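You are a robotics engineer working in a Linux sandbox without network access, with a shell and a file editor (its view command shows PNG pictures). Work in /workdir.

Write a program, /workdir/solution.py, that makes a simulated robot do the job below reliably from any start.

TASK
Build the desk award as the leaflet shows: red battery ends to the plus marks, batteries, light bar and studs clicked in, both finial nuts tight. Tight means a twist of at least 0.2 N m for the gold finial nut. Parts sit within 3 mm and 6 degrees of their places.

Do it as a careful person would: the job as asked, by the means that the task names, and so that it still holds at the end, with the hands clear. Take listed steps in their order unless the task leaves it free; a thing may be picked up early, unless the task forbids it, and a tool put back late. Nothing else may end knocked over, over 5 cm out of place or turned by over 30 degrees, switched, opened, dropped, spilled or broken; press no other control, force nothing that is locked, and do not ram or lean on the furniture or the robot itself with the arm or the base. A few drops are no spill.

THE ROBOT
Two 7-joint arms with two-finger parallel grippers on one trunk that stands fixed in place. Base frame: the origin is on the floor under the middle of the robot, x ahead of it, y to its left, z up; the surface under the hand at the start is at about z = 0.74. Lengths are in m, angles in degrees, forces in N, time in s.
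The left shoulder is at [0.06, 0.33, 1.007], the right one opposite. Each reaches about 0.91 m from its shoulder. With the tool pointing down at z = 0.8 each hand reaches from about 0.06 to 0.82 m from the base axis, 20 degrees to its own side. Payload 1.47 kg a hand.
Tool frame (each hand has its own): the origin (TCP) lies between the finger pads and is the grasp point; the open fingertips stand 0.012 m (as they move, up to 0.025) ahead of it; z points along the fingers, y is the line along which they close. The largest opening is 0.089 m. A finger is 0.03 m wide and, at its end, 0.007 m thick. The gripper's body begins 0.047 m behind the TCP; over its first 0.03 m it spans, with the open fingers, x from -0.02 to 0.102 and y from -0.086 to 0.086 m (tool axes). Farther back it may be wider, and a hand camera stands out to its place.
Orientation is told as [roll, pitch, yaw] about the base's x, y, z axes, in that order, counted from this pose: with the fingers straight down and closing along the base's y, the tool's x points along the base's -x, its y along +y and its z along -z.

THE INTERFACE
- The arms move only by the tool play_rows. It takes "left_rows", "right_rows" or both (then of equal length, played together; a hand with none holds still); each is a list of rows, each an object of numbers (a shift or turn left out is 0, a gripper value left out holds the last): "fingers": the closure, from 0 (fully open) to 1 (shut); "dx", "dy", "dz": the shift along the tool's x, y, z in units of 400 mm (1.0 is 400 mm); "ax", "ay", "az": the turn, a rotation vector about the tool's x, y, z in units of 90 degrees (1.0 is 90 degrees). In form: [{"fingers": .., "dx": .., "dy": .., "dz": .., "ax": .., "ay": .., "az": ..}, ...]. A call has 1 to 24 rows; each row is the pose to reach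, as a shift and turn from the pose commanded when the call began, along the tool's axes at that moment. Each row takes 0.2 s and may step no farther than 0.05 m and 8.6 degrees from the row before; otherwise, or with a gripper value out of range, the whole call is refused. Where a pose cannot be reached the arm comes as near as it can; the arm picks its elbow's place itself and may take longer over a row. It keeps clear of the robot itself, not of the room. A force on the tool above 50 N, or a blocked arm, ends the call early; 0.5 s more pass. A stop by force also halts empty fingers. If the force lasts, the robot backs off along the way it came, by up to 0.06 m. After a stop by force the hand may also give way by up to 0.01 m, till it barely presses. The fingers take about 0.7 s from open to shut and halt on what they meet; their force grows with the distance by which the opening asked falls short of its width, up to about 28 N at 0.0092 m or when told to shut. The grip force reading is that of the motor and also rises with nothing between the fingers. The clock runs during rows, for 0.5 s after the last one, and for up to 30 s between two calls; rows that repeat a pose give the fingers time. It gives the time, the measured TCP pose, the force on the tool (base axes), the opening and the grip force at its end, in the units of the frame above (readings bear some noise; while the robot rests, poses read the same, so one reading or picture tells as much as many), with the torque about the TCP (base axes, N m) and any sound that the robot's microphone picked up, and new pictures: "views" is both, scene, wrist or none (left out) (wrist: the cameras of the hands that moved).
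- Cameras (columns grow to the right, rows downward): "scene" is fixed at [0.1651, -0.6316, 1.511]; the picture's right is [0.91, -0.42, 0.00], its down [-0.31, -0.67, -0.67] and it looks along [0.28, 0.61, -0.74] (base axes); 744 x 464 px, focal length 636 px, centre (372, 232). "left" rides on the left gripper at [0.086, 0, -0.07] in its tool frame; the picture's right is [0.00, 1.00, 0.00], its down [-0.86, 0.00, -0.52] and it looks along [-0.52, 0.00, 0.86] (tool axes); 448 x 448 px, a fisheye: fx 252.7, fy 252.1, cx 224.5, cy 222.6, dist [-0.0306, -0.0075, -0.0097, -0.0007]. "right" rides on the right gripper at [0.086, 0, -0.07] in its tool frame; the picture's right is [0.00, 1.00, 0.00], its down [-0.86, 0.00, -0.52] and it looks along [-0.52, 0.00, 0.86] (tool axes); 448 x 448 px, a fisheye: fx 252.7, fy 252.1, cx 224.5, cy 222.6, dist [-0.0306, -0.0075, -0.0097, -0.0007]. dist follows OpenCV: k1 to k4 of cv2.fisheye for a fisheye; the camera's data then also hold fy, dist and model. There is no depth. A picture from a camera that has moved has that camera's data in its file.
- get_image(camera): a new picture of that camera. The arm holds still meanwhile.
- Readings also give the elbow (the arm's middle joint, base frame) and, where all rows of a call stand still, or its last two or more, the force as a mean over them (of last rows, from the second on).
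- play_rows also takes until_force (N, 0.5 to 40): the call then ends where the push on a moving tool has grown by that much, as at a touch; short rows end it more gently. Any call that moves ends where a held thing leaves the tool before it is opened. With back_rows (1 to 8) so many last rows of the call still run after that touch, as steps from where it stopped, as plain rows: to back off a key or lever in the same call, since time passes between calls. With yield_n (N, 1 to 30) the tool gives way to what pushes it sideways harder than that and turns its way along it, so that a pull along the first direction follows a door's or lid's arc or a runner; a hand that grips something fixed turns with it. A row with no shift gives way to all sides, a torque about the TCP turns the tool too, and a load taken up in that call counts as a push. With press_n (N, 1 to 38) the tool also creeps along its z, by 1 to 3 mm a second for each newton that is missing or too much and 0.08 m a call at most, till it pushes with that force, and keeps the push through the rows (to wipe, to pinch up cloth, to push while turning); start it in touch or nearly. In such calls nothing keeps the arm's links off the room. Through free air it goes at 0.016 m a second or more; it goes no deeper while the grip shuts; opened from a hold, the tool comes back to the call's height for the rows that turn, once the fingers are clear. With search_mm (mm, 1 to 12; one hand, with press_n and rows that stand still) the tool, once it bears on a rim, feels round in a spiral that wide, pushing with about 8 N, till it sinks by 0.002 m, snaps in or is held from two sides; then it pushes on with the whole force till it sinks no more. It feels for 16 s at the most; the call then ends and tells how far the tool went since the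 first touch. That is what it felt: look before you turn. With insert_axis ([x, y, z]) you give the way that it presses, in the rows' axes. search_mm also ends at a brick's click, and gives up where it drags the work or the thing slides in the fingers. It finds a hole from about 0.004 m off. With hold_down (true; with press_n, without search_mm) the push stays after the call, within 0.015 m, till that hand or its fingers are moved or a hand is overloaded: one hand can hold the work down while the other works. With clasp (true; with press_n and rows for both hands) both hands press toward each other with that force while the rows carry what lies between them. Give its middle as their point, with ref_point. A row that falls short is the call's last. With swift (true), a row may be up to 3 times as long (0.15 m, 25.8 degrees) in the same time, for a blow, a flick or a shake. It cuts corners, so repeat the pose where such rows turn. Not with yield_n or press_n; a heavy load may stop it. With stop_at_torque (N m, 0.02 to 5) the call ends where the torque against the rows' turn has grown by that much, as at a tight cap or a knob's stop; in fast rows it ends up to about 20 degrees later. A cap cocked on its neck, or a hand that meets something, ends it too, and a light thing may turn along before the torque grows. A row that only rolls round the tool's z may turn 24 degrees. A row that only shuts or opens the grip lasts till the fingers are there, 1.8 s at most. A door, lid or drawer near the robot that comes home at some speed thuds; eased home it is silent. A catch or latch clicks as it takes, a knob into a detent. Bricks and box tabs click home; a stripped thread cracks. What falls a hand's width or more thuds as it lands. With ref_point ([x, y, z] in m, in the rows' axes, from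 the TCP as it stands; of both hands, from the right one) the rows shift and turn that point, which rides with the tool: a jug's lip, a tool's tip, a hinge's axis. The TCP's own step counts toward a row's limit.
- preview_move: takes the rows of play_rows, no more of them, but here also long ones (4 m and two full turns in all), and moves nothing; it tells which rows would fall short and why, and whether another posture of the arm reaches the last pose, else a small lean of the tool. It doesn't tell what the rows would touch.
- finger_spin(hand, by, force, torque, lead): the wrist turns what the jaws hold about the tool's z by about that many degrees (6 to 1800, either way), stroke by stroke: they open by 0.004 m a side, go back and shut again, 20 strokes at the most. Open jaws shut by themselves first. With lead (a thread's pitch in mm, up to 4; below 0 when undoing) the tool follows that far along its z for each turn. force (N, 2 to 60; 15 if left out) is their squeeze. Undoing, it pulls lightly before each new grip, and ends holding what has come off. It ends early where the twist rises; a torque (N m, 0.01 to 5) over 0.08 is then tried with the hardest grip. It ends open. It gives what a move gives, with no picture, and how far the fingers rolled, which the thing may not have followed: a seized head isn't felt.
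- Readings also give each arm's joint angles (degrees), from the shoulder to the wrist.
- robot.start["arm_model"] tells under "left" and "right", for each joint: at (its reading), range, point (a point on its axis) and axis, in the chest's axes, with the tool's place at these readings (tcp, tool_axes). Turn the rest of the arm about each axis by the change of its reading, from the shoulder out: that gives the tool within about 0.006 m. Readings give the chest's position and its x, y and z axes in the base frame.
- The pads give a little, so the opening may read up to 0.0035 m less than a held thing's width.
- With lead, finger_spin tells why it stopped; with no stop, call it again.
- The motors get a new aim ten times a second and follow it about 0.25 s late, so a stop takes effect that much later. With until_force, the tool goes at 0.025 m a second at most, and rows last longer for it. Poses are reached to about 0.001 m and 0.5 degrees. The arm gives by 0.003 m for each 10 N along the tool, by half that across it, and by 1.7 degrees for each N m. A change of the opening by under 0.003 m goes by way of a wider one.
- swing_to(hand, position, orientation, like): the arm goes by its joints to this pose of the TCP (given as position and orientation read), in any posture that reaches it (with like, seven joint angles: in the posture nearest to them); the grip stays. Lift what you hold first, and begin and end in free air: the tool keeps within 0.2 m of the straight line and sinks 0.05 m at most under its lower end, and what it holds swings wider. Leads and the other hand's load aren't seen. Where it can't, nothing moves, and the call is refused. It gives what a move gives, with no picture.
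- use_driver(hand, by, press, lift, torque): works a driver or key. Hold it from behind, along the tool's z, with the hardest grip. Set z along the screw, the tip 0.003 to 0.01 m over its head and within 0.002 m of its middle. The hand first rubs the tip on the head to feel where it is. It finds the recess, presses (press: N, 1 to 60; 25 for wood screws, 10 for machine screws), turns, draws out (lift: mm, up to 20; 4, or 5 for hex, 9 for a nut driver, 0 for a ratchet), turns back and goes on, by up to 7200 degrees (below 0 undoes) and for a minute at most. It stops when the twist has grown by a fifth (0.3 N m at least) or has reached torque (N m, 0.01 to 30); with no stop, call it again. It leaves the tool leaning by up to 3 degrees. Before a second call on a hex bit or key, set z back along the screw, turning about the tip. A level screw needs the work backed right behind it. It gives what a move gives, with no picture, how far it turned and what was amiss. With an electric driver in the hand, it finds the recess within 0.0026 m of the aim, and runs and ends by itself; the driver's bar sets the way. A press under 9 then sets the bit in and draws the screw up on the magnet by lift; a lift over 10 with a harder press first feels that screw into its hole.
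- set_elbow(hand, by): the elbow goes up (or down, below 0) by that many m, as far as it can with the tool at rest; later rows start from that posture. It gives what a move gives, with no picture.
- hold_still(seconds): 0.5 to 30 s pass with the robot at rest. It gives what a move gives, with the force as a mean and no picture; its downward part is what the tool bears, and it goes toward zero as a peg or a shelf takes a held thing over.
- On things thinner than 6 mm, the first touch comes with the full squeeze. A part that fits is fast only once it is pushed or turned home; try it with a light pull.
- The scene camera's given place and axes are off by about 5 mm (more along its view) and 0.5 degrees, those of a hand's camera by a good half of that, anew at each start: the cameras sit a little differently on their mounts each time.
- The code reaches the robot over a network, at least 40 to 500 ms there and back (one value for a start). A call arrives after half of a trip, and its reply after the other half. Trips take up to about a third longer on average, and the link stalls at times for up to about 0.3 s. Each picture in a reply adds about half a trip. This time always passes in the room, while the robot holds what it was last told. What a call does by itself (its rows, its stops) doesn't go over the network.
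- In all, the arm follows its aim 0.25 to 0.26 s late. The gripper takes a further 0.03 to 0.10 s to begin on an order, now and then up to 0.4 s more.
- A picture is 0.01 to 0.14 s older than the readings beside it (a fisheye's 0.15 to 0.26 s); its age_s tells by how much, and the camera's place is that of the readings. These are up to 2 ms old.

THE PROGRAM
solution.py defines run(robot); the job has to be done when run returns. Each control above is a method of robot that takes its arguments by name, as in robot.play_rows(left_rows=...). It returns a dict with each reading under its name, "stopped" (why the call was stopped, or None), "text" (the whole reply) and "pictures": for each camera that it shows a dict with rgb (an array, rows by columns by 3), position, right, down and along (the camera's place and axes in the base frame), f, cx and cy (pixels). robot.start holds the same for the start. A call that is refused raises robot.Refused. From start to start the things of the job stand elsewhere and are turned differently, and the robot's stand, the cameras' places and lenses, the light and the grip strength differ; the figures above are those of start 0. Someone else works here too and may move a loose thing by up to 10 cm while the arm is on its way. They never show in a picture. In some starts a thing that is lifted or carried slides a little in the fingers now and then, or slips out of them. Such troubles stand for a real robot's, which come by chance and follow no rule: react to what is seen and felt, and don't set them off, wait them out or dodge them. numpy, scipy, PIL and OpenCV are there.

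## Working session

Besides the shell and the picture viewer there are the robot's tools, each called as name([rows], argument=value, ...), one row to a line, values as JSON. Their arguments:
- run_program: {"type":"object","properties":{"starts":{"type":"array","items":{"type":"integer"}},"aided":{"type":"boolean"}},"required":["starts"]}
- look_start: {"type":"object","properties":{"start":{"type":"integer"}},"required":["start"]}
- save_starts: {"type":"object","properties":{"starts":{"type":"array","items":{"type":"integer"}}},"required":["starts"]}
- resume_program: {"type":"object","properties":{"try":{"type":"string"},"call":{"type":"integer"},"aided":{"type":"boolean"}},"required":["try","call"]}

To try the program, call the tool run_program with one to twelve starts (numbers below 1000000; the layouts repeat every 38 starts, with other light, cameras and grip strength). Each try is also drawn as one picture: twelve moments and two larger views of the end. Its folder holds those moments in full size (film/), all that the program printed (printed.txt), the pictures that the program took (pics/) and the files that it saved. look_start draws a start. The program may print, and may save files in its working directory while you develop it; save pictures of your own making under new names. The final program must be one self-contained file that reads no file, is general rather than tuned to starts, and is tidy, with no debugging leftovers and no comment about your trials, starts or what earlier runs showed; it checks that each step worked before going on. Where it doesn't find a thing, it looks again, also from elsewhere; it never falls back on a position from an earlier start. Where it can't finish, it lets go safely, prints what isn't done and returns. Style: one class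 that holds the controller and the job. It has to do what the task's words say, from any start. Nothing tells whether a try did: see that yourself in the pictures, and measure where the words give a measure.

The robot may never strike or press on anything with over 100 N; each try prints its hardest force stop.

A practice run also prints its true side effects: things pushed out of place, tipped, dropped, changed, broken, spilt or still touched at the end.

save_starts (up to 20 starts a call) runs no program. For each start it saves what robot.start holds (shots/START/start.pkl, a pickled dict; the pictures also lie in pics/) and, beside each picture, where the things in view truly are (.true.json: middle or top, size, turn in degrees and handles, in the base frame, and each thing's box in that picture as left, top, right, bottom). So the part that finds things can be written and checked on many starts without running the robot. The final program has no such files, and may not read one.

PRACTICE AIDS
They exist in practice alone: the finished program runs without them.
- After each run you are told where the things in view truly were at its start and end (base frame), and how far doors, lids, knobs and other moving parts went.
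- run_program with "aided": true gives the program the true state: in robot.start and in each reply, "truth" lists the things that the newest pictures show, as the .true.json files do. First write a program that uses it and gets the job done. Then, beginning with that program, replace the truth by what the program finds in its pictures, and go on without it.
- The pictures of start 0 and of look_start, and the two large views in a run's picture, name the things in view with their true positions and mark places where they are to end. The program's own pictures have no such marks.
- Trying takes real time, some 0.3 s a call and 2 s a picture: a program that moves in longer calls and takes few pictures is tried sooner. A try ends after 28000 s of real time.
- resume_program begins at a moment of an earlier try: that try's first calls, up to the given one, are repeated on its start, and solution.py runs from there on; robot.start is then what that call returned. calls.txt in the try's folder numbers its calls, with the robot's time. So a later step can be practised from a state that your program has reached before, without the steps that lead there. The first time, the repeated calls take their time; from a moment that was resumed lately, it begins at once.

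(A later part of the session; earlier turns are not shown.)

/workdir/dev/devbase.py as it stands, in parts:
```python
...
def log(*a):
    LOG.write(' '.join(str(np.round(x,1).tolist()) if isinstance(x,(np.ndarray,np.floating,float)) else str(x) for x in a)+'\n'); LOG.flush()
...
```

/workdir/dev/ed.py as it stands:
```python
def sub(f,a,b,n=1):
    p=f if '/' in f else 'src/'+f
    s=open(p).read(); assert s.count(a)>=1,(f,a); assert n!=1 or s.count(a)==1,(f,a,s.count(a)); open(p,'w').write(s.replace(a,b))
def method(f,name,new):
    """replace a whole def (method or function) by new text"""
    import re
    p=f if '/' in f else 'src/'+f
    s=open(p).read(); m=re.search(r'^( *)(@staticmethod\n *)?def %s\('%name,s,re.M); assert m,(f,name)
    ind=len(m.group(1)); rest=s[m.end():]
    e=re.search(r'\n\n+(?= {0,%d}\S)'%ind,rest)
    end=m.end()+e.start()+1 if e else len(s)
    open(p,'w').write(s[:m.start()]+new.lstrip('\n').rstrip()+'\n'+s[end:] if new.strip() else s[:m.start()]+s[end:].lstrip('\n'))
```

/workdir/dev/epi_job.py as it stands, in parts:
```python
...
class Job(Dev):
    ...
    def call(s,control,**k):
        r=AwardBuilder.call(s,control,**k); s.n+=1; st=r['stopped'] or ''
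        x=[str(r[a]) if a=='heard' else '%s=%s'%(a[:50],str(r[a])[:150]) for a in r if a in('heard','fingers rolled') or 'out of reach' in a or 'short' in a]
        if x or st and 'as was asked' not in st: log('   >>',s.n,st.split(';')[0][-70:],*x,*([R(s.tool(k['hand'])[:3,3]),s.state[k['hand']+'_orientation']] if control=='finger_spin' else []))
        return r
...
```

```bash
cd /workdir
cat > dev/rep.sh <<'E'
#!/bin/bash
# rep.sh run : one-screen report
cd /workdir
for d in $(ls -d runs/$1_start* | sort -t t -k3 -n); do s=${d##*start}; echo "== $s (L$((s%38))) $(tail -1 $d/log.txt | cut -c1-80) | $(grep -v Setback $d/printed.txt | tail -1 | cut -c1-110)"
awk '/^STEP/{st=$2" "$3} /SETBACK|pop|thud|crack|MISSING|out of reach|relay/{n++; if(n<='${2:-6}') print "   ["st"]" substr($0,1,130)} END{if(n>'${2:-6}') print "   ... "n" in all"}' $d/log.txt; done
E
chmod +x dev/rep.sh
```

```text
(no output)
```

run_program(starts=[76,77,78,79,80,81,82,83,84,85,86,87], aided=true)

```text
start 76: the program ran to its end; ended at 1040 s after 504 calls; force stops 0; side effects: none; picture: runs/015_start76/film.png
truly, at the start (base frame, m): maple battery cover middle [0.293, 0.403, 0.76], turned 89.0 degrees; grooved maple pillar middle [0.555, -0.06, 0.809], turned -90.0 degrees; grooved maple pillar middle [0.555, -0.13, 0.809], turned 90.0 degrees; blue play panel middle [0.549, 0.38, 0.784], turned -90.0 degrees; walnut middle rail middle [0.399, 0.365, 0.755], turned -134.0 degrees; gold name panel middle [0.48, 0.38, 0.759], turned -90.0 degrees; walnut top beam middle [0.353, 0.13, 0.756], turned -90.0 degrees; gold star crest middle [0.5, -0.2, 0.78], turned -90.0 degrees; green battery cell middle [0.255, -0.166, 0.747], turned -84.0 degrees;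 green battery cell middle [0.423, -0.056, 0.756], turned 24.0 degrees; green battery cell middle [0.426, -0.287, 0.747], turned 161.0 degrees; blue star stud middle [0.301, -0.226, 0.754], turned -127.0 degrees; blue star stud middle [0.534, -0.019, 0.754], turned -111.0 degrees; blue star stud middle [0.522, -0.298, 0.745], turned 18.0 degrees; gold finial nut middle [0.321, -0.289, 0.754], turned -167.0 degrees; gold finial nut middle [0.48, -0.048, 0.763], turned -118.0 degrees
truly, at the end (base frame, m): maple battery cover middle [0.449, 0.129, 0.785], turned -90.0 degrees; grooved maple pillar middle [0.555, -0.06, 0.809], turned -90.0 degrees; grooved maple pillar middle [0.555, -0.13, 0.809], turned 90.0 degrees; blue play panel middle [0.549, 0.38, 0.784], turned -90.0 degrees; walnut middle rail middle [0.399, 0.365, 0.755], turned -134.0 degrees; gold name panel middle [0.48, 0.38, 0.759], turned -90.0 degrees; walnut top beam middle [0.353, 0.13, 0.756], turned -90.0 degrees; gold star crest middle [0.5, -0.2, 0.78], turned -90.0 degrees; blue star stud middle [0.449, 0.179, 0.797], turned -90.0 degrees; blue star stud middle [0.449, 0.079, 0.797], turned -90.0 degrees; blue star stud middle [0.449, 0.129, 0.797], turned 126.0 degrees; gold finial nut middle [0.321, -0.289, 0.754], turned -167.0 degrees; gold finial nut middle [0.48, -0.048, 0.763], turned -118.0 degrees; white light bar middle [0.296, 0.159, 0.757], turned 113.0 degrees
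Stopped: the light bar is not between the fingers. Not done: light bar, pillar, pillar, blue panel, rail, name panel, beam, crest, nut, nut.

start 77: the program ran to its end; ended at 976 s after 479 calls; force stops 0; side effects: none; picture: runs/015_start77/film.png
truly, at the start (base frame, m): maple battery cover middle [0.282, 0.254, 0.757], turned -99.0 degrees; grooved maple pillar middle [0.505, -0.26, 0.809], turned -90.0 degrees; grooved maple pillar middle [0.505, -0.33, 0.809], turned 90.0 degrees; blue play panel middle [0.499, 0.18, 0.784], turned -90.0 degrees; walnut middle rail middle [0.365, 0.18, 0.755], turned -90.0 degrees; gold name panel middle [0.408, 0.079, 0.759], turned -6.0 degrees; walnut top beam middle [0.303, -0.07, 0.756], turned -90.0 degrees; gold star crest middle [0.45, -0.4, 0.78], turned -90.0 degrees; green battery cell middle [0.236, 0.034, 0.756], turned -162.0 degrees; green battery cell middle [0.391, -0.293, 0.756], turned 57.0 degrees; green battery cell middle [0.453, -0.321, 0.756], turned -62.0 degrees; blue star stud middle [0.281, -0.334, 0.754], turned 77.0 degrees; blue star stud middle [0.253, -0.172, 0.754], turned -115.0 degrees; blue star stud middle [0.311, -0.477, 0.745], turned -101.0 degrees; gold finial nut middle [0.442, -0.225, 0.763], turned 39.0 degrees; gold finial nut middle [0.396, -0.453, 0.758], turned -73.0 degrees
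truly, at the end (base frame, m): maple battery cover middle [0.399, -0.069, 0.785], turned -90.0 degrees; grooved maple pillar middle [0.505, -0.26, 0.809], turned -90.0 degrees; grooved maple pillar middle [0.505, -0.33, 0.809], turned 90.0 degrees; blue play panel middle [0.499, 0.18, 0.784], turned -90.0 degrees; walnut middle rail middle [0.365, 0.18, 0.755], turned -90.0 degrees; gold name panel middle [0.408, 0.079, 0.759], turned -6.0 degrees; walnut top beam middle [0.303, -0.07, 0.756], turned -90.0 degrees; gold star crest middle [0.45, -0.4, 0.78], turned -90.0 degrees; blue star stud middle [0.399, -0.119, 0.797], turned 54.0 degrees; blue star stud middle [0.399, -0.019, 0.797], turned -90.0 degrees; blue star stud middle [0.399, -0.069, 0.797], turned -89.0 degrees; gold finial nut middle [0.442, -0.225, 0.763], turned 39.0 degrees; gold finial nut middle [0.396, -0.454, 0.758], turned -73.0 degrees; white light bar middle [0.228, -0.087, 0.757], turned 66.0 degrees
Stopped: the light bar is not between the fingers. Not done: light bar, pillar, pillar, blue panel, rail, name panel, beam, crest, nut, nut.

start 78: the program ran to its end; ended at 1570 s after 601 calls; force stops 0; side effects: none; picture: runs/015_start78/film.png
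truly, at the start (base frame, m): maple battery cover middle [0.37, 0.18, 0.76], turned -90.0 degrees; grooved maple pillar middle [0.605, -0.26, 0.809], turned -90.0 degrees; grooved maple pillar middle [0.605, -0.33, 0.809], turned 90.0 degrees; blue play panel middle [0.599, 0.18, 0.784], turned -90.0 degrees; walnut middle rail middle [0.689, 0.217, 0.755], turned 25.0 degrees; gold name panel middle [0.485, 0.266, 0.759], turned 117.0 degrees; walnut top beam middle [0.403, -0.07, 0.756], turned -90.0 degrees; gold star crest middle [0.55, -0.4, 0.78], turned -90.0 degrees; green battery cell middle [0.337, -0.174, 0.756], turned 41.0 degrees; green battery cell middle [0.431, -0.423, 0.756], turned 31.0 degrees; green battery cell middle [0.312, -0.423, 0.755], turned -172.0 degrees; blue star stud middle [0.457, -0.359, 0.754], turned -46.0 degrees; blue star stud middle [0.454, -0.5, 0.745], turned 48.0 degrees; blue star stud middle [0.345, -0.267, 0.754], turned 75.0 degrees; gold finial nut middle [0.459, -0.303, 0.763], turned -26.0 degrees; gold finial nut middle [0.602, -0.402, 0.763], turned 85.0 degrees
truly, at the end (base frame, m): maple battery cover middle [0.499, -0.07, 0.785], turned -90.0 degrees; grooved maple pillar middle [0.556, 0.004, 0.834], turned -90.0 degrees; grooved maple pillar middle [0.557, -0.146, 0.834], turned 91.0 degrees; blue play panel middle [0.555, -0.071, 0.824], turned -90.0 degrees; walnut middle rail middle [0.556, -0.07, 0.866], turned -90.0 degrees; gold name panel middle [0.556, -0.071, 0.882], turned 90.0 degrees; walnut top beam middle [0.557, -0.071, 0.901], turned -90.0 degrees; blue star stud middle [0.499, -0.07, 0.797], turned -17.0 degrees; blue star stud middle [0.499, -0.02, 0.797], turned 125.0 degrees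; blue star stud middle [0.499, -0.12, 0.797], turned 54.0 degrees; gold finial nut middle [0.556, -0.145, 0.922], turned -128.0 degrees; white light bar middle [0.556, -0.07, 0.781], turned 90.0 degrees
The award is built.

start 79: the program ran to its end; ended at 946 s after 392 calls; force stops 0; side effects: none; picture: runs/015_start79/film.png
truly, at the start (base frame, m): maple battery cover middle [0.27, 0.38, 0.76], turned -90.0 degrees; grooved maple pillar middle [0.505, -0.06, 0.809], turned -90.0 degrees; grooved maple pillar middle [0.505, -0.13, 0.809], turned 90.0 degrees; blue play panel middle [0.499, 0.38, 0.784], turned -90.0 degrees; walnut middle rail middle [0.424, 0.273, 0.755], turned -4.0 degrees; gold name panel middle [0.559, 0.3, 0.759], turned 82.0 degrees; walnut top beam middle [0.303, 0.13, 0.756], turned -90.0 degrees; gold star crest middle [0.45, -0.2, 0.78], turned -90.0 degrees; green battery cell middle [0.303, -0.006, 0.756], turned 40.0 degrees; green battery cell middle [0.285, -0.222, 0.756], turned 1.0 degrees; green battery cell middle [0.201, -0.2, 0.747], turned -87.0 degrees; blue star stud middle [0.224, -0.139, 0.754], turned 95.0 degrees; blue star stud middle [0.208, -0.046, 0.751], turned 148.0 degrees; blue star stud middle [0.27, -0.289, 0.745], turned 111.0 degrees; gold finial nut middle [0.447, -0.024, 0.763], turned 5.0 degrees; gold finial nut middle [0.301, -0.127, 0.763], turned 68.0 degrees
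truly, at the end (base frame, m): maple battery cover middle [0.398, 0.13, 0.785], turned 90.0 degrees; grooved maple pillar middle [0.505, -0.06, 0.809], turned -90.0 degrees; grooved maple pillar middle [0.505, -0.13, 0.809], turned 90.0 degrees; blue play panel middle [0.499, 0.38, 0.784], turned -90.0 degrees; walnut middle rail middle [0.424, 0.273, 0.755], turned -4.0 degrees; gold name panel middle [0.559, 0.3, 0.759], turned 82.0 degrees; walnut top beam middle [0.303, 0.13, 0.756], turned -90.0 degrees; gold star crest middle [0.45, -0.2, 0.78], turned -90.0 degrees; blue star stud middle [0.208, -0.046, 0.751], turned 149.0 degrees; gold finial nut middle [0.447, -0.024, 0.763], turned 5.0 degrees; gold finial nut middle [0.301, -0.127, 0.763], turned 68.0 degrees; white light bar middle [0.237, 0.158, 0.757], turned 97.0 degrees
Stopped: no way is seen to take the stud. Not done: stud, light bar, pillar, pillar, blue panel, rail, name panel, beam, crest, nut, nut.

start 80: the program ran to its end; ended at 678 s after 284 calls; force stops 0; side effects: none; picture: runs/015_start80/film.png
truly, at the start (base frame, m): maple battery cover middle [0.416, 0.212, 0.76], turned 92.0 degrees; grooved maple pillar middle [0.655, -0.21, 0.809], turned -90.0 degrees; grooved maple pillar middle [0.655, -0.28, 0.809], turned 90.0 degrees; blue play panel middle [0.649, 0.23, 0.784], turned -90.0 degrees; walnut middle rail middle [0.508, 0.296, 0.755], turned -129.0 degrees; gold name panel middle [0.726, 0.245, 0.759], turned 120.0 degrees; walnut top beam middle [0.453, -0.02, 0.756], turned -90.0 degrees; gold star crest middle [0.6, -0.35, 0.78], turned -90.0 degrees; green battery cell middle [0.391, 0.005, 0.756], turned 75.0 degrees; green battery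 cell middle [0.402, -0.09, 0.756], turned -113.0 degrees; green battery cell middle [0.392, -0.146, 0.756], turned -157.0 degrees; blue star stud middle [0.356, -0.361, 0.75], turned -33.0 degrees; blue star stud middle [0.566, -0.384, 0.754], turned 163.0 degrees; blue star stud middle [0.531, -0.233, 0.754], turned 118.0 degrees; gold finial nut middle [0.645, -0.32, 0.763], turned 178.0 degrees; gold finial nut middle [0.601, -0.19, 0.763], turned -165.0 degrees
truly, at the end (base frame, m): maple battery cover middle [0.549, -0.02, 0.785], turned 90.0 degrees; grooved maple pillar middle [0.655, -0.21, 0.809], turned -90.0 degrees; grooved maple pillar middle [0.655, -0.28, 0.809], turned 90.0 degrees; blue play panel middle [0.649, 0.23, 0.784], turned -90.0 degrees; walnut middle rail middle [0.508, 0.296, 0.755], turned -129.0 degrees; gold name panel middle [0.726, 0.245, 0.759], turned 120.0 degrees; walnut top beam middle [0.453, -0.02, 0.756], turned -90.0 degrees; gold star crest middle [0.6, -0.35, 0.78], turned -90.0 degrees; blue star stud middle [0.549, -0.07, 0.797], turned -18.0 degrees; blue star stud middle [0.549, -0.02, 0.797], turned -162.0 degrees; blue star stud middle [0.549, 0.03, 0.797], turned 126.0 degrees; gold finial nut middle [0.645, -0.32, 0.763], turned 178.0 degrees; gold finial nut middle [0.601, -0.19, 0.763], turned -165.0 degrees; white light bar middle [0.567, 0.13, 0.757], turned -5.0 degrees
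Stopped: the light bar is not between the fingers. Not done: light bar, pillar, pillar, blue panel, rail, name panel, beam, crest, nut, nut.

start 81: the program ran to its end; ended at 1424 s after 508 calls; force stops 0; side effects: none; picture: runs/015_start81/film.png
truly, at the start (base frame, m): maple battery cover middle [0.37, 0.38, 0.76], turned -90.0 degrees; grooved maple pillar middle [0.605, -0.06, 0.809], turned -90.0 degrees; grooved maple pillar middle [0.605, -0.13, 0.809], turned 90.0 degrees; blue play panel middle [0.599, 0.38, 0.784], turned -90.0 degrees; walnut middle rail middle [0.634, 0.375, 0.755], turned 81.0 degrees; gold name panel middle [0.504, 0.445, 0.759], turned -1.0 degrees; walnut top beam middle [0.403, 0.13, 0.756], turned -90.0 degrees; gold star crest middle [0.55, -0.2, 0.78], turned -90.0 degrees; green battery cell middle [0.543, -0.302, 0.747], turned -143.0 degrees; green battery cell middle [0.499, -0.041, 0.756], turned -105.0 degrees; green battery cell middle [0.414, -0.303, 0.747], turned 13.0 degrees; blue star stud middle [0.508, -0.212, 0.754], turned 136.0 degrees; blue star stud middle [0.435, -0.013, 0.754], turned 162.0 degrees; blue star stud middle [0.442, -0.104, 0.754], turned 26.0 degrees; gold finial nut middle [0.301, -0.115, 0.754], turned 160.0 degrees; gold finial nut middle [0.613, -0.222, 0.763], turned 29.0 degrees
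truly, at the end (base frame, m): maple battery cover middle [0.498, 0.129, 0.785], turned 90.0 degrees; grooved maple pillar middle [0.605, -0.06, 0.809], turned -90.0 degrees; grooved maple pillar middle [0.605, -0.13, 0.809], turned 90.0 degrees; blue play panel middle [0.599, 0.38, 0.784], turned -90.0 degrees; walnut middle rail middle [0.634, 0.375, 0.755], turned 81.0 degrees; gold name panel middle [0.504, 0.445, 0.759], turned -1.0 degrees; walnut top beam middle [0.403, 0.13, 0.756], turned -90.0 degrees; gold star crest middle [0.55, -0.2, 0.78], turned -90.0 degrees; blue star stud middle [0.498, 0.179, 0.797], turned -162.0 degrees; blue star stud middle [0.498, 0.129, 0.797], turned -89.0 degrees; blue star stud middle [0.498, 0.079, 0.797], turned -17.0 degrees; gold finial nut middle [0.301, -0.115, 0.754], turned 160.0 degrees; gold finial nut middle [0.613, -0.222, 0.763], turned 29.0 degrees; white light bar middle [0.292, 0.015, 0.747], turned 96.0 degrees
Stopped: no way is seen to take the light bar. Not done: light bar, pillar, pillar, blue panel, rail, name panel, beam, crest, nut, nut.

start 82: the program ran to its end; ended at 1461 s after 470 calls; force stops 0; side effects: none; picture: runs/015_start82/film.png
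truly, at the start (base frame, m): maple battery cover middle [0.479, 0.255, 0.76], turned -94.0 degrees; grooved maple pillar middle [0.605, -0.21, 0.809], turned -90.0 degrees; grooved maple pillar middle [0.605, -0.28, 0.809], turned 90.0 degrees; blue play panel middle [0.599, 0.23, 0.784], turned -90.0 degrees; walnut middle rail middle [0.646, 0.215, 0.755], turned 78.0 degrees; gold name panel middle [0.294, 0.109, 0.75], turned -90.0 degrees; walnut top beam middle [0.403, -0.02, 0.756], turned -90.0 degrees; gold star crest middle [0.55, -0.35, 0.78], turned -90.0 degrees; green battery cell middle [0.43, -0.217, 0.756], turned -15.0 degrees; green battery cell middle [0.589, -0.382, 0.756], turned 55.0 degrees; green battery cell middle [0.313, -0.349, 0.756], turned -179.0 degrees; blue star stud middle [0.322, -0.304, 0.754], turned 149.0 degrees; blue star stud middle [0.427, -0.263, 0.754], turned -164.0 degrees; blue star stud middle [0.302, -0.243, 0.745], turned -61.0 degrees; gold finial nut middle [0.531, -0.442, 0.754], turned -79.0 degrees; gold finial nut middle [0.409, -0.149, 0.763], turned 70.0 degrees
truly, at the end (base frame, m): maple battery cover middle [0.499, -0.021, 0.785], turned -90.0 degrees; grooved maple pillar middle [0.556, 0.055, 0.834], turned -90.0 degrees; grooved maple pillar middle [0.557, -0.096, 0.834], turned 90.0 degrees; blue play panel middle [0.556, -0.02, 0.824], turned -90.0 degrees; walnut middle rail middle [0.557, -0.02, 0.866], turned -90.0 degrees; gold name panel middle [0.557, -0.021, 0.882], turned -90.0 degrees; walnut top beam middle [0.556, -0.021, 0.901], turned -90.0 degrees; gold star crest middle [0.556, -0.022, 0.929], turned 90.0 degrees; blue star stud middle [0.499, -0.021, 0.797], turned 126.0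 degrees; blue star stud middle [0.499, 0.029, 0.797], turned 54.0 degrees; blue star stud middle [0.499, -0.071, 0.797], turned -18.0 degrees; gold finial nut middle [0.557, 0.055, 0.922], turned -46.0 degrees; gold finial nut middle [0.556, -0.095, 0.922], turned 57.0 degrees; white light bar middle [0.556, -0.02, 0.781], turned -90.0 degrees
The award is built.

start 83: the program ran to its end; ended at 1557 s after 621 calls; force stops 0; side effects: none; picture: runs/015_start83/film.png
truly, at the start (base frame, m): maple battery cover middle [0.37, 0.23, 0.76], turned -90.0 degrees; grooved maple pillar middle [0.605, -0.21, 0.809], turned -90.0 degrees; grooved maple pillar middle [0.605, -0.28, 0.809], turned 90.0 degrees; blue play panel middle [0.599, 0.23, 0.784], turned -90.0 degrees; walnut middle rail middle [0.465, 0.23, 0.755], turned -90.0 degrees; gold name panel middle [0.693, 0.261, 0.759], turned -106.0 degrees; walnut top beam middle [0.403, -0.02, 0.756], turned -90.0 degrees; gold star crest middle [0.55, -0.35, 0.78], turned -90.0 degrees; green battery cell middle [0.355, -0.215, 0.756], turned -90.0 degrees; green battery cell middle [0.448, -0.455, 0.747], turned 139.0 degrees; green battery cell middle [0.458, -0.281, 0.756], turned -65.0 degrees; blue star stud middle [0.309, -0.396, 0.75], turned -64.0 degrees; blue star stud middle [0.542, -0.197, 0.754], turned 171.0 degrees; blue star stud middle [0.303, -0.323, 0.75], turned 117.0 degrees; gold finial nut middle [0.419, -0.388, 0.763], turned -54.0 degrees; gold finial nut middle [0.426, -0.158, 0.763], turned 68.0 degrees
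truly, at the end (base frame, m): maple battery cover middle [0.499, -0.02, 0.785], turned -90.0 degrees; grooved maple pillar middle [0.605, -0.21, 0.809], turned -90.0 degrees; grooved maple pillar middle [0.605, -0.28, 0.809], turned 90.0 degrees; blue play panel middle [0.599, 0.23, 0.784], turned -90.0 degrees; walnut middle rail middle [0.465, 0.23, 0.755], turned -90.0 degrees; walnut top beam middle [0.403, -0.02, 0.756], turned -90.0 degrees; gold star crest middle [0.55, -0.35, 0.78], turned -90.0 degrees; blue star stud middle [0.499, 0.03, 0.797], turned -161.0 degrees; blue star stud middle [0.499, -0.07, 0.797], turned -162.0 degrees; gold finial nut middle [0.419, -0.388, 0.763], turned -54.0 degrees; gold finial nut middle [0.426, -0.158, 0.763], turned 68.0 degrees; white light bar middle [0.29, -0.117, 0.747], turned 102.0 degrees
Stopped: no way is seen to take the light bar. Not done: light bar, pillar, pillar, blue panel, rail, name panel, beam, crest, nut, nut.

start 84: the program ran to its end; ended at 1115 s after 560 calls; force stops 0; side effects: none; picture: runs/015_start84/film.png
truly, at the start (base frame, m): maple battery cover middle [0.282, 0.119, 0.76], turned 83.0 degrees; grooved maple pillar middle [0.555, -0.16, 0.809], turned -90.0 degrees; grooved maple pillar middle [0.555, -0.23, 0.809], turned 90.0 degrees; blue play panel middle [0.549, 0.28, 0.784], turned -90.0 degrees; walnut middle rail middle [0.611, 0.283, 0.755], turned 75.0 degrees; gold name panel middle [0.626, 0.173, 0.759], turned -12.0 degrees; walnut top beam middle [0.353, 0.03, 0.756], turned -90.0 degrees; gold star crest middle [0.5, -0.3, 0.78], turned -90.0 degrees; green battery cell middle [0.471, -0.413, 0.747], turned -84.0 degrees;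 green battery cell middle [0.389, -0.382, 0.747], turned -8.0 degrees; green battery cell middle [0.45, -0.318, 0.756], turned 18.0 degrees; blue star stud middle [0.291, -0.162, 0.754], turned -65.0 degrees; blue star stud middle [0.406, -0.244, 0.754], turned 30.0 degrees; blue star stud middle [0.541, -0.305, 0.754], turned 32.0 degrees; gold finial nut middle [0.517, -0.39, 0.754], turned 23.0 degrees; gold finial nut middle [0.353, -0.162, 0.763], turned 17.0 degrees
truly, at the end (base frame, m): maple battery cover middle [0.449, 0.03, 0.785], turned 90.0 degrees; grooved maple pillar middle [0.555, -0.16, 0.809], turned -90.0 degrees; grooved maple pillar middle [0.555, -0.23, 0.809], turned 90.0 degrees; blue play panel middle [0.549, 0.28, 0.784], turned -90.0 degrees; walnut middle rail middle [0.611, 0.283, 0.755], turned 75.0 degrees; gold name panel middle [0.626, 0.173, 0.759], turned -12.0 degrees; walnut top beam middle [0.353, 0.03, 0.756], turned -90.0 degrees; gold star crest middle [0.5, -0.3, 0.78], turned -90.0 degrees; blue star stud middle [0.449, 0.08, 0.797], turned -91.0 degrees; blue star stud middle [0.449, 0.03, 0.797], turned 53.0 degrees; blue star stud middle [0.449, -0.02, 0.797], turned 54.0 degrees; gold finial nut middle [0.517, -0.39, 0.754], turned 23.0 degrees; gold finial nut middle [0.353, -0.162, 0.763], turned 17.0 degrees; white light bar middle [0.349, -0.365, 0.748], turned 0.0 degrees
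Stopped: no way is seen to take the light bar. Not done: light bar, pillar, pillar, blue panel, rail, name panel, beam, crest, nut, nut.

start 85: the program ran to its end; ended at 1385 s after 540 calls; force stops 0; side effects: none; picture: runs/015_start85/film.png
truly, at the start (base frame, m): maple battery cover middle [0.42, 0.28, 0.76], turned -90.0 degrees; grooved maple pillar middle [0.655, -0.16, 0.809], turned -90.0 degrees; grooved maple pillar middle [0.655, -0.23, 0.809], turned 90.0 degrees; blue play panel middle [0.649, 0.28, 0.784], turned -90.0 degrees; walnut middle rail middle [0.509, 0.309, 0.755], turned -113.0 degrees; gold name panel middle [0.739, 0.27, 0.759], turned 74.0 degrees; walnut top beam middle [0.453, 0.03, 0.756], turned -90.0 degrees; gold star crest middle [0.6, -0.3, 0.78], turned -90.0 degrees; green battery cell middle [0.517, -0.373, 0.747], turned -79.0 degrees; green battery cell middle [0.569, -0.23, 0.756], turned -37.0 degrees; green battery cell middle [0.419, -0.209, 0.756], turned -2.0 degrees; blue star stud middle [0.527, -0.17, 0.754], turned -88.0 degrees; blue star stud middle [0.669, -0.08, 0.754], turned -67.0 degrees; blue star stud middle [0.647, -0.346, 0.751], turned 88.0 degrees; gold finial nut middle [0.366, -0.167, 0.763], turned 50.0 degrees; gold finial nut middle [0.512, -0.259, 0.763], turned -39.0 degrees
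truly, at the end (base frame, m): maple battery cover middle [0.548, 0.031, 0.785], turned -90.0 degrees; grooved maple pillar middle [0.655, -0.16, 0.809], turned -90.0 degrees; grooved maple pillar middle [0.655, -0.23, 0.809], turned 90.0 degrees; blue play panel middle [0.649, 0.28, 0.784], turned -90.0 degrees; walnut middle rail middle [0.509, 0.309, 0.755], turned -113.0 degrees; gold name panel middle [0.739, 0.27, 0.759], turned 74.0 degrees; walnut top beam middle [0.453, 0.03, 0.756], turned -90.0 degrees; gold star crest middle [0.6, -0.3, 0.78], turned -90.0 degrees; blue star stud middle [0.548, 0.081, 0.797], turned -89.0 degrees; blue star stud middle [0.548, -0.019, 0.797], turned -162.0 degrees; blue star stud middle [0.548, 0.031, 0.797], turned -160.0 degrees; gold finial nut middle [0.366, -0.167, 0.763], turned 50.0 degrees; gold finial nut middle [0.512, -0.259, 0.763], turned -39.0 degrees; white light bar middle [0.407, -0.036, 0.757], turned -85.0 degrees
Stopped: no way is seen to take the light bar. Not done: light bar, pillar, pillar, blue panel, rail, name panel, beam, crest, nut, nut.

start 86: the program ran to its end; ended at 1029 s after 416 calls; force stops 0; side effects: none; picture: runs/015_start86/film.png
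truly, at the start (base frame, m): maple battery cover middle [0.27, 0.23, 0.76], turned -90.0 degrees; grooved maple pillar middle [0.505, -0.21, 0.809], turned -90.0 degrees; grooved maple pillar middle [0.505, -0.28, 0.809], turned 90.0 degrees; blue play panel middle [0.499, 0.23, 0.784], turned -90.0 degrees; walnut middle rail middle [0.391, 0.208, 0.755], turned 86.0 degrees; gold name panel middle [0.578, 0.202, 0.759], turned 67.0 degrees; walnut top beam middle [0.303, -0.02, 0.756], turned -90.0 degrees; gold star crest middle [0.45, -0.35, 0.78], turned -90.0 degrees; green battery cell middle [0.202, -0.324, 0.747], turned 103.0 degrees; green battery cell middle [0.233, -0.258, 0.756], turned -143.0 degrees; green battery cell middle [0.384, -0.429, 0.747], turned -145.0 degrees; blue star stud middle [0.36, -0.361, 0.754], turned -30.0 degrees; blue star stud middle [0.343, -0.176, 0.754], turned -19.0 degrees; blue star stud middle [0.376, -0.25, 0.754], turned 91.0 degrees; gold finial nut middle [0.2, -0.186, 0.758], turned 131.0 degrees; gold finial nut middle [0.504, -0.45, 0.754], turned -33.0 degrees
truly, at the end (base frame, m): maple battery cover middle [0.399, -0.02, 0.786], turned -90.0 degrees; grooved maple pillar middle [0.505, -0.21, 0.809], turned -90.0 degrees; grooved maple pillar middle [0.505, -0.28, 0.809], turned 90.0 degrees; blue play panel middle [0.499, 0.23, 0.784], turned -90.0 degrees; walnut middle rail middle [0.391, 0.208, 0.755], turned 86.0 degrees; walnut top beam middle [0.303, -0.02, 0.756], turned -90.0 degrees; gold star crest middle [0.45, -0.35, 0.78], turned -90.0 degrees; blue star stud middle [0.399, -0.02, 0.797], turned 53.0 degrees; blue star stud middle [0.399, -0.07, 0.797], turned 54.0 degrees; blue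 star stud middle [0.399, 0.03, 0.797], turned -163.0 degrees; gold finial nut middle [0.2, -0.186, 0.758], turned 131.0 degrees; gold finial nut middle [0.504, -0.45, 0.754], turned -33.0 degrees; white light bar middle [0.192, -0.035, 0.747], turned 83.0 degrees
Stopped: no way is seen to take the light bar. Not done: light bar, pillar, pillar, blue panel, rail, name panel, beam, crest, nut, nut.

start 87: the program ran to its end; ended at 1583 s after 640 calls; force stops 1, the hardest at 50 N; side effects: none; picture: runs/015_start87/film.png
truly, at the start (base frame, m): maple battery cover middle [0.427, 0.208, 0.76], turned -101.0 degrees; grooved maple pillar middle [0.605, -0.26, 0.809], turned -90.0 degrees; grooved maple pillar middle [0.605, -0.33, 0.809], turned 90.0 degrees; blue play panel middle [0.599, 0.18, 0.784], turned -90.0 degrees; walnut middle rail middle [0.676, 0.225, 0.755], turned 144.0 degrees; gold name panel middle [0.508, 0.14, 0.759], turned -80.0 degrees; walnut top beam middle [0.403, -0.07, 0.756], turned -90.0 degrees; gold star crest middle [0.55, -0.4, 0.78], turned -90.0 degrees; green battery cell middle [0.503, -0.398, 0.756], turned 48.0 degrees; green battery cell middle [0.338, -0.141, 0.756], turned 32.0 degrees; green battery cell middle [0.417, -0.262, 0.756], turned -169.0 degrees; blue star stud middle [0.389, -0.377, 0.754], turned -49.0 degrees; blue star stud middle [0.353, -0.447, 0.751], turned -64.0 degrees; blue star stud middle [0.575, -0.479, 0.745], turned 8.0 degrees; gold finial nut middle [0.35, -0.191, 0.763], turned 71.0 degrees; gold finial nut middle [0.401, -0.206, 0.763], turned 123.0 degrees
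truly, at the end (base frame, m): maple battery cover middle [0.498, -0.07, 0.785], turned -90.0 degrees; grooved maple pillar middle [0.605, -0.26, 0.809], turned -90.0 degrees; grooved maple pillar middle [0.605, -0.33, 0.809], turned 90.0 degrees; blue play panel middle [0.599, 0.18, 0.784], turned -90.0 degrees; walnut middle rail middle [0.676, 0.225, 0.755], turned 144.0 degrees; gold name panel middle [0.508, 0.14, 0.759], turned -80.0 degrees; walnut top beam middle [0.403, -0.07, 0.756], turned -90.0 degrees; gold star crest middle [0.55, -0.4, 0.78], turned -90.0 degrees; blue star stud middle [0.498, -0.07, 0.797], turned -18.0 degrees; blue star stud middle [0.498, -0.12, 0.797], turned -17.0 degrees; blue star stud middle [0.498, -0.02, 0.797], turned 52.0 degrees; gold finial nut middle [0.35, -0.191, 0.763], turned 71.0 degrees; gold finial nut middle [0.401, -0.206, 0.763], turned 123.0 degrees; white light bar middle [0.552, -0.211, 0.757], turned 176.0 degrees
Stopped: no way is seen to take the light bar. Not done: light bar, pillar, pillar, blue panel, rail, name panel, beam, crest, nut, nut.
```

```bash
cd /workdir; dev/rep.sh 015 5 | cut -c1-170
```

```text
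== 76 (L0) END 7 t1040 c504 v182 cpu94 | Stopped: the light bar is not between the fingers. Not done: light bar, pillar, pillar, blue panel, rail, name
   []   >> 2  right hand out of reach, approached as far as the =row 1
   []   >> 6  left hand out of reach, approached as far as the a=row 1
   []   >> 11  left hand out of reach, approached as far as the a=row 1
   []   >> 17  right hand out of reach, approached as far as the =row 1
   []   >> 24  right hand out of reach, approached as far as the =row 1
   ... 90 in all
== 77 (L1) END 7 t975 c479 v147 cpu63 | Stopped: the light bar is not between the fingers. Not done: light bar, pillar, pillar, blue panel, rail, name
   []   >> 2  right hand out of reach, approached as far as the =row 1
   []   >> 17  right hand out of reach, approached as far as the =row 1
   []   >> 24  left hand out of reach, approached as far as the a=row 1
   []   >> 28  left hand out of reach, approached as far as the a=row 1
   [battery 0]   >> 36  right hand out of reach, approached as far as the =row 1
   ... 89 in all
== 78 (L2) END 17 t1570 c601 v193 cpu88 | The award is built.
   []   >> 2  right hand out of reach, approached as far as the =row 1
   []   >> 6  left hand out of reach, approached as far as the a=row 1
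   []   >> 13  left hand out of reach, approached as far as the a=row 1
   []   >> 16  left hand out of reach, approached as far as the a=row 1
   []   >> 25  right hand out of reach, approached as far as the =row 1
   ... 60 in all
== 79 (L3) END 6 t946 c392 v242 cpu114 | Stopped: no way is seen to take the stud. Not done: stud, light bar, pillar, pillar, blue panel, rail, name pa
   []   >> 6  left hand out of reach, approached as far as the a=row 1
   []   >> 10  left hand out of reach, approached as far as the a=row 1
   []   >> 18  right hand out of reach, approached as far as the =row 1
   []   >> 23  right hand out of reach, approached as far as the =row 1
   []   >> 26  right hand out of reach, approached as far as the =row 1
   ... 43 in all
== 80 (L4) END 7 t677 c284 v94 cpu56 | Stopped: the light bar is not between the fingers. Not done: light bar, pillar, pillar, blue panel, rail, name
   []   >> 2  right hand out of reach, approached as far as the =row 1
   []   >> 19  right hand out of reach, approached as far as the =row 1
   []   >> 22  right hand out of reach, approached as far as the =row 1
   []   >> 25  right hand out of reach, approached as far as the =row 1
   []   >> 28  left hand out of reach, approached as far as the a=row 1
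   ... 23 in all
== 81 (L5) END 7 t1424 c508 v243 cpu84 | Stopped: no way is seen to take the light bar. Not done: light bar, pillar, pillar, blue panel, rail, name pan
   []   >> 4  left hand out of reach, approached as far as the a=row 1
   []   >> 9  left hand out of reach, approached as far as the a=row 1
   []   >> 18  right hand out of reach, approached as far as the =row 1
   []   >> 21  right hand out of reach, approached as far as the =row 1
   []   >> 26  right hand out of reach, approached as far as the =row 1
   ... 102 in all
== 82 (L6) END 17 t1461 c470 v140 cpu61 | The award is built.
   []   >> 2  right hand out of reach, approached as far as the =row 1
   []   >> 19  right hand out of reach, approached as far as the =row 1
   []   >> 22  right hand out of reach, approached as far as the =row 1
   []   >> 25  right hand out of reach, approached as far as the =row 1
   []   >> 28  left hand out of reach, approached as far as the a=row 1
   ... 40 in all
== 83 (L7) END 7 t1557 c621 v242 cpu84 | Stopped: no way is seen to take the light bar. Not done: light bar, pillar, pillar, blue panel, rail, name pan
   []   >> 2  right hand out of reach, approached as far as the =row 1
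   []   >> 17  right hand out of reach, approached as far as the =row 1
   []   >> 20  right hand out of reach, approached as far as the =row 1
   []   >> 25  right hand out of reach, approached as far as the =row 1
   []   >> 28  left hand out of reach, approached as far as the a=row 1
   ... 153 in all
== 84 (L8) END 7 t1114 c560 v209 cpu71 | Stopped: no way is seen to take the light bar. Not done: light bar, pillar, pillar, blue panel, rail, name pan
   []   >> 2  right hand out of reach, approached as far as the =row 1
   []   >> 14  right hand out of reach, approached as far as the =row 1
   []   >> 21  right hand out of reach, approached as far as the =row 1
   []   >> 24  right hand out of reach, approached as far as the =row 1
   []   >> 27  right hand out of reach, approached as far as the =row 1
   ... 135 in all
== 85 (L9) END 7 t1385 c540 v222 cpu84 | Stopped: no way is seen to take the light bar. Not done: light bar, pillar, pillar, blue panel, rail, name pan
   []   >> 2  right hand out of reach, approached as far as the =row 1
   []   >> 19  right hand out of reach, approached as far as the =row 1
   []   >> 22  right hand out of reach, approached as far as the =row 1
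   []   >> 25  right hand out of reach, approached as far as the =row 1
   []   >> 28  left hand out of reach, approached as far as the a=row 1
   ... 124 in all
== 86 (L10) END 7 t1028 c416 v248 cpu93 | Stopped: no way is seen to take the light bar. Not done: light bar, pillar, pillar, blue panel, rail, name pan
   []   >> 2  right hand out of reach, approached as far as the =row 1
   []   >> 11  left hand out of reach, approached as far as the a=row 1
   []   >> 14  left hand out of reach, approached as far as the a=row 1
   []   >> 23  right hand out of reach, approached as far as the =row 1
   []   >> 26  right hand out of reach, approached as far as the =row 1
   ... 41 in all
== 87 (L11) END 7 t1583 c640 v248 cpu97 | Stopped: no way is seen to take the light bar. Not done: light bar, pillar, pillar, blue panel, rail, name pan
   []   >> 2  right hand out of reach, approached as far as the =row 1
   []   >> 17  right hand out of reach, approached as far as the =row 1
   []   >> 20  right hand out of reach, approached as far as the =row 1
   []   >> 23  right hand out of reach, approached as far as the =row 1
   []   >> 26  right hand out of reach, approached as far as the =row 1
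   ... 151 in all
```

```bash
cd /workdir; sed -i 's/|out of reach|relay/|reach.*(row|relay/; s/reach.\*(row/reach.*\\(row/' dev/rep.sh; sed -i "s/or 'out of reach' in a or 'short' in a\]/or control!='set_elbow' and ('out of reach' in a or 'short' in a)]/" dev/epi_job.py; for f in runs/015*/log.txt; do sed -i '/out of reach.*=row 1$/d' $f; done; for s in 76 77 78 80 81 82 83 84 85 86 87; do echo "== $s"; grep -h "found light" runs/015_start$s/log.txt | head -1; grep -A7 'STEP light' runs/015_start$s/log.txt | tail -7 | cut -c1-130; done
```

```text
== 76
  found light bar [296.0,159.0,757.0] y-66 t0 s0.70 f0.80
  re light bar d[-0.2,-0.0,-0.1] y-66 t0 s0.45 f0.85 l0.17  v79
  plan left fit 4.1 [296.0,159.0,757.0] > [506.0,130.0,781.0] lean [0.0,6.0] head [-67.0,-90.0] grip [18.0,0.0,26.0] [33, 24]
  SETBACK the light bar is not between the fingers t521 c232 v80
  re light bar d[0.0,-0.1,-0.0] y-67 t0 s0.27 f0.83 l-0.34  v82
  re light bar d[0.1,-0.2,0.1] y-67 t0 s0.32 f0.83 l-0.30  v84
  re light bar d[-0.0,-0.0,0.1] y-67 t0 s0.45 f0.76 l0.13  v86
  plan left fit 5.6 [296.0,158.0,757.0] > [506.0,130.0,781.0] lean [0.0,6.0] head [-67.0,-90.0] grip [18.0,0.0,26.0] [33, 24]
== 77
  found light bar [228.0,-87.0,757.0] y-114 t0 s0.76 f0.75
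  re light bar d[0.1,0.2,-0.2] y-113 t0 s0.35 f0.86 l-0.16  v65
  re light bar d[-0.2,-0.2,-0.1] y-113 t0 s0.40 f0.85 l0.10  v67
  plan right fit 3.3 [228.0,-87.0,757.0] > [456.0,-70.0,781.0] lean [0.0,6.0] head [66.0,90.0] grip [18.0,0.0,26.0] [33, 24]
  SETBACK the light bar is not between the fingers t489 c220 v68
  re light bar d[0.3,0.3,0.1] y66 t0 s0.35 f0.83 l-0.06  v70
  re light bar d[-0.2,-0.1,-0.0] y66 t0 s0.39 f0.84 l0.00  v72
  plan right fit 4.8 [228.0,-86.0,757.0] > [456.0,-70.0,781.0] lean [0.0,6.0] head [66.0,90.0] grip [18.0,0.0,26.0] [33, 24]
== 78
  found light bar [600.0,71.0,757.0] y175 t0 s0.75 f0.71
  re light bar d[-0.5,0.8,0.2] y175 t0 s0.79 f0.86 l0.92  v65
  plan left fit 5.1 [600.0,72.0,757.0] > [555.0,-71.0,781.0] lean [0.0,6.0] head [-4.0,-90.0] grip [21.0,0.0,26.0] [33, 24]
  held w15.2 [-0.1,0.0,-0.9] t454 c223 v66
  gauge [0.1,0.0,-0.1]  v66
  sink [2.3,0.8,6.0] F [-1.0,-0.0,1.0] c230
  check [0.7,1.4,1.5] [0.0,-2.0,0.0] f0.90 s-0.53  v69
  SETBACK the light bar does not sit in its place t471 c233 v69
== 80
  found light bar [567.0,130.0,757.0] y174 t0 s0.62 f0.72
  re light bar d[-0.1,0.0,0.0] y174 t0 s0.59 f0.82 l0.79 err[0.4,0.1,0.0] ty-5,0 v60
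  plan left fit 4.8 [567.0,130.0,757.0] > [606.0,-20.0,781.0] lean [0.0,6.0] head [-5.0,-90.0] grip [18.0,0.0,26.0] [27, 24]
  SETBACK the light bar is not between the fingers t390 c166 v61
  re light bar d[-0.1,-0.4,-0.0] y-5 t0 s0.26 f0.83 l0.53 err[0.3,-0.3,0.0] ty-5,0 v63
  plan left fit 6.3 [567.0,130.0,757.0] > [606.0,-20.0,781.0] lean [0.0,6.0] head [-5.0,-90.0] grip [18.0,0.0,26.0] [27, 24]
  SETBACK the light bar is not between the fingers t404 c173 v64
  re light bar d[0.2,0.8,-0.1] y-5 t0 s0.68 f0.90 l0.82 err[0.5,0.5,-0.1] ty-5,0 v66
== 81
  found light bar [291.0,14.0,747.0] y95 t89 s0.58 f0.71
  over [291.0,14.0,747.0] [] t462 c179 v63
  re light bar d[0.4,-0.1,0.0] y95 t89 s0.89 f0.95 l0.88  v66
  over [292.0,14.0,748.0] [] t484 c186 v66
  re light bar d[-0.1,-0.1,-0.0] y95 t89 s0.88 f0.95 l0.90  v69
  over [292.0,14.0,748.0] [] t500 c191 v69
  re light bar d[-0.1,0.3,-0.0] y95 t89 s0.89 f0.93 l0.86  v72
  over [291.0,14.0,748.0] [] t515 c196 v72
== 82
  found light bar [382.0,182.0,757.0] y60 t0 s0.72 f0.76
  re light bar d[0.1,0.2,0.1] y60 t0 s0.78 f0.87 l0.91  v60
  plan left fit 3.4 [382.0,182.0,757.0] > [556.0,-21.0,781.0] lean [0.0,6.0] head [60.0,-90.0] grip [18.0,0.0,26.0] [33, 24]
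  SETBACK the light bar is not between the fingers t506 c197 v61
  re light bar d[0.6,-0.6,0.1] y59 t0 s0.73 f0.84 l0.86  v63
  plan right fit 4.7 [382.0,182.0,757.0] > [556.0,-21.0,781.0] lean [0.0,6.0] head [60.0,90.0] grip [18.0,0.0,26.0] [33, 24]
  SETBACK the light bar is not between the fingers t533 c209 v64
  re light bar d[-0.7,0.6,-0.1] y60 t0 s0.76 f0.90 l0.89  v66
== 83
  found light bar [290.0,-117.0,748.0] y-77 t89 s0.86 f0.87
  over [290.0,-117.0,748.0] [] t479 c190 v62
  re light bar d[-0.3,-0.3,-0.2] y-78 t89 s0.92 f0.96 l0.94  v65
  over [290.0,-117.0,747.0] [] t500 c199 v65
  re light bar d[0.2,-0.0,0.1] y-78 t90 s0.90 f0.89 l0.89  v68
  over [290.0,-117.0,748.0] [] t517 c206 v68
  re light bar d[0.0,0.0,-0.0] y-78 t89 s0.90 f0.94 l0.89  v71
  over [290.0,-117.0,748.0] [] t535 c213 v71
== 84
  found light bar [495.0,213.0,757.0] y-122 t0 s0.67 f0.76
  re light bar d[-0.4,0.3,0.1] y-122 t0 s0.65 f0.83 l0.62  v60
  plan left fit 3.8 [494.0,214.0,757.0] > [506.0,30.0,781.0] lean [0.0,6.0] head [-123.0,-90.0] grip [18.0,0.0,26.0] [33, 24]
  SETBACK the light bar is not between the fingers t405 c192 v61
  re light bar d[-0.0,-0.0,0.0] y-122 t0 s0.32 f0.77 l-0.41  v63
  re light bar d[-0.2,-0.1,-0.0] y-122 t0 s0.54 f0.80 l0.56  v65
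  plan left fit 5.3 [494.0,214.0,757.0] > [506.0,30.0,781.0] lean [0.0,6.0] head [-123.0,-90.0] grip [18.0,0.0,26.0] [33, 24]
  SETBACK the light bar is not between the fingers t425 c203 v66
== 85
  found light bar [408.0,-36.0,757.0] y95 t0 s0.71 f0.64
  re light bar d[0.2,0.3,-0.1] y95 t0 s0.39 f0.87 l0.05  v72
  plan right fit 4.2 [408.0,-36.0,757.0] > [606.0,30.0,781.0] lean [0.0,6.0] head [95.0,90.0] grip [18.0,0.0,26.0] [33, 24]
  SETBACK the light bar is not between the fingers t509 c188 v73
  re light bar LOST [408.0,-36.0,757.0] v75
  MISSING ['light bar']
  over [408.0,-36.0,757.0] ['light bar'] t526 c193 v75
  found light bar [408.0,-36.0,757.0] y-84 t0 s0.76 f0.56
== 86
  found light bar [191.0,-35.0,748.0] y82 t89 s0.78 f0.93
  over [191.0,-35.0,748.0] [] t572 c233 v68
  re light bar d[-0.1,-1.0,-0.1] y82 t89 s0.79 f0.92 l0.81  v71
  over [191.0,-36.0,747.0] [] t582 c236 v71
  re light bar d[0.1,0.0,0.0] y82 t89 s0.79 f0.89 l0.81  v74
  over [191.0,-36.0,747.0] [] t589 c239 v74
  re light bar d[0.0,0.0,0.0] y82 t89 s0.79 f0.90 l0.55  v77
  over [191.0,-36.0,747.0] [] t597 c242 v77
== 87
  found light bar [566.0,-211.0,757.0] y175 t0 s0.67 f0.64
  over [566.0,-211.0,757.0] [] t534 c209 v68
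  re light bar d[-13.8,1.3,-0.2] y-4 t0 s0.73 f0.80 l0.67  v71
  over [552.0,-210.0,757.0] [] t549 c212 v71
  re light bar d[0.0,-0.0,0.1] y-4 t0 s0.77 f0.81 l0.82  v74
  over [552.0,-210.0,757.0] [] t561 c215 v74
  re light bar d[0.2,0.1,0.0] y-4 t0 s0.77 f0.79 l0.68  v77
  over [552.0,-210.0,757.0] [] t578 c222 v77
```

```bash
cd /workdir; for s in 76 77 78 79 80 81 82 83 84 85 86 87; do echo "== $s"; awk '/^STEP/{st=$2" "$3} st!~/light/ && /SETBACK|pop|thud|crack|MISSING|reach|relay|force on the tool (ex|above|rose)|N /{n++; if(n<=7) print "   ["st"]" substr($0,1,140)} END{if(n>7) print "   ... "n" in all"}' runs/015_start$s/log.txt; done; grep -n "50\b.*N\|stopped\|blocked" runs/015_start87/log.txt | head -3
```

```text
== 76
   [battery 57]  SETBACK the fingers meet something on their way to the battery t179 c68 v24
   [battery -57]  plan right relay 1.9 [255.0,-167.0,747.0] > [306.0,14.0,756.0] lean [3.0,15.0] head [6.0,30.0] grip [0.0,-6.0,21.0] [68, 59]
   [battery -57]  MISSING ['battery']
   [battery -57]  SETBACK stopped in row 8 (left hand): the held thing left the tool; the commanded pose is now the measured one t293 c128 v42
   [stud -50]  SETBACK the fingers meet something on their way to the stud t468 c205 v71
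== 77
   [battery -57]  plan right relay 4.9 [453.0,-320.0,756.0] > [250.0,70.0,756.0] lean [12.0,0.0] head [-62.0,60.0] grip [-25.0,0.0,23.0] [26, 23]
== 78
   [cover 0]  SETBACK the fingers have not closed on the cover t264 c121 v37
== 79
   []  MISSING ['light bar']
   [battery 0]  MISSING ['battery', 'light bar']
   [battery 0]  MISSING ['light bar']
   [battery 0]  MISSING ['light bar']
   [battery 57]  MISSING ['light bar']
   [battery -57]  MISSING ['light bar']
   [battery -57]  plan right relay 2.4 [201.0,-199.0,747.0] > [250.0,14.0,756.0] lean [15.0,15.0] head [2.0,30.0] grip [0.0,-2.0,20.0] [62, 59]
   ... 21 in all
== 80
== 81
   []  MISSING ['light bar']
   [battery 0]  MISSING ['battery', 'light bar']
   [battery 0]  MISSING ['light bar']
   [battery 0]  MISSING ['light bar']
== 82
== 83
   [battery -57]  SETBACK the fingers have not closed on the battery t247 c85 v32
== 84
== 85
   [stud 0]  MISSING ['stud']
   [stud 0]  MISSING ['stud']
   [stud -50]  SETBACK the fingers meet something on their way to the stud t458 c166 v64
== 86
   [battery -57]  plan right relay 4.5 [201.0,-326.0,747.0] > [292.0,-322.0,756.0] lean [15.0,15.0] head [13.0,-0.0] grip [0.0,6.0,21.0] [62, 59]
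   [cover 0]  SETBACK stopped in row 9 (left hand): the held thing left the tool; the commanded pose is now the measured one t371 c140 v41
== 87
   [battery -57]  plan right relay 4.2 [416.0,-261.0,756.0] > [334.0,-98.0,756.0] lean [0.0,0.0] head [-79.0,-0.0] grip [0.0,0.0,21.0] [68, 59]
   [battery -57]   >> 88 e tool passed its limit at 50 N (the readings are from after the stop)
   [stud 50]  SETBACK the stud does not sit in its place t432 c170 v56
41:   >> 88 e tool passed its limit at 50 N (the readings are from after the stop)
```

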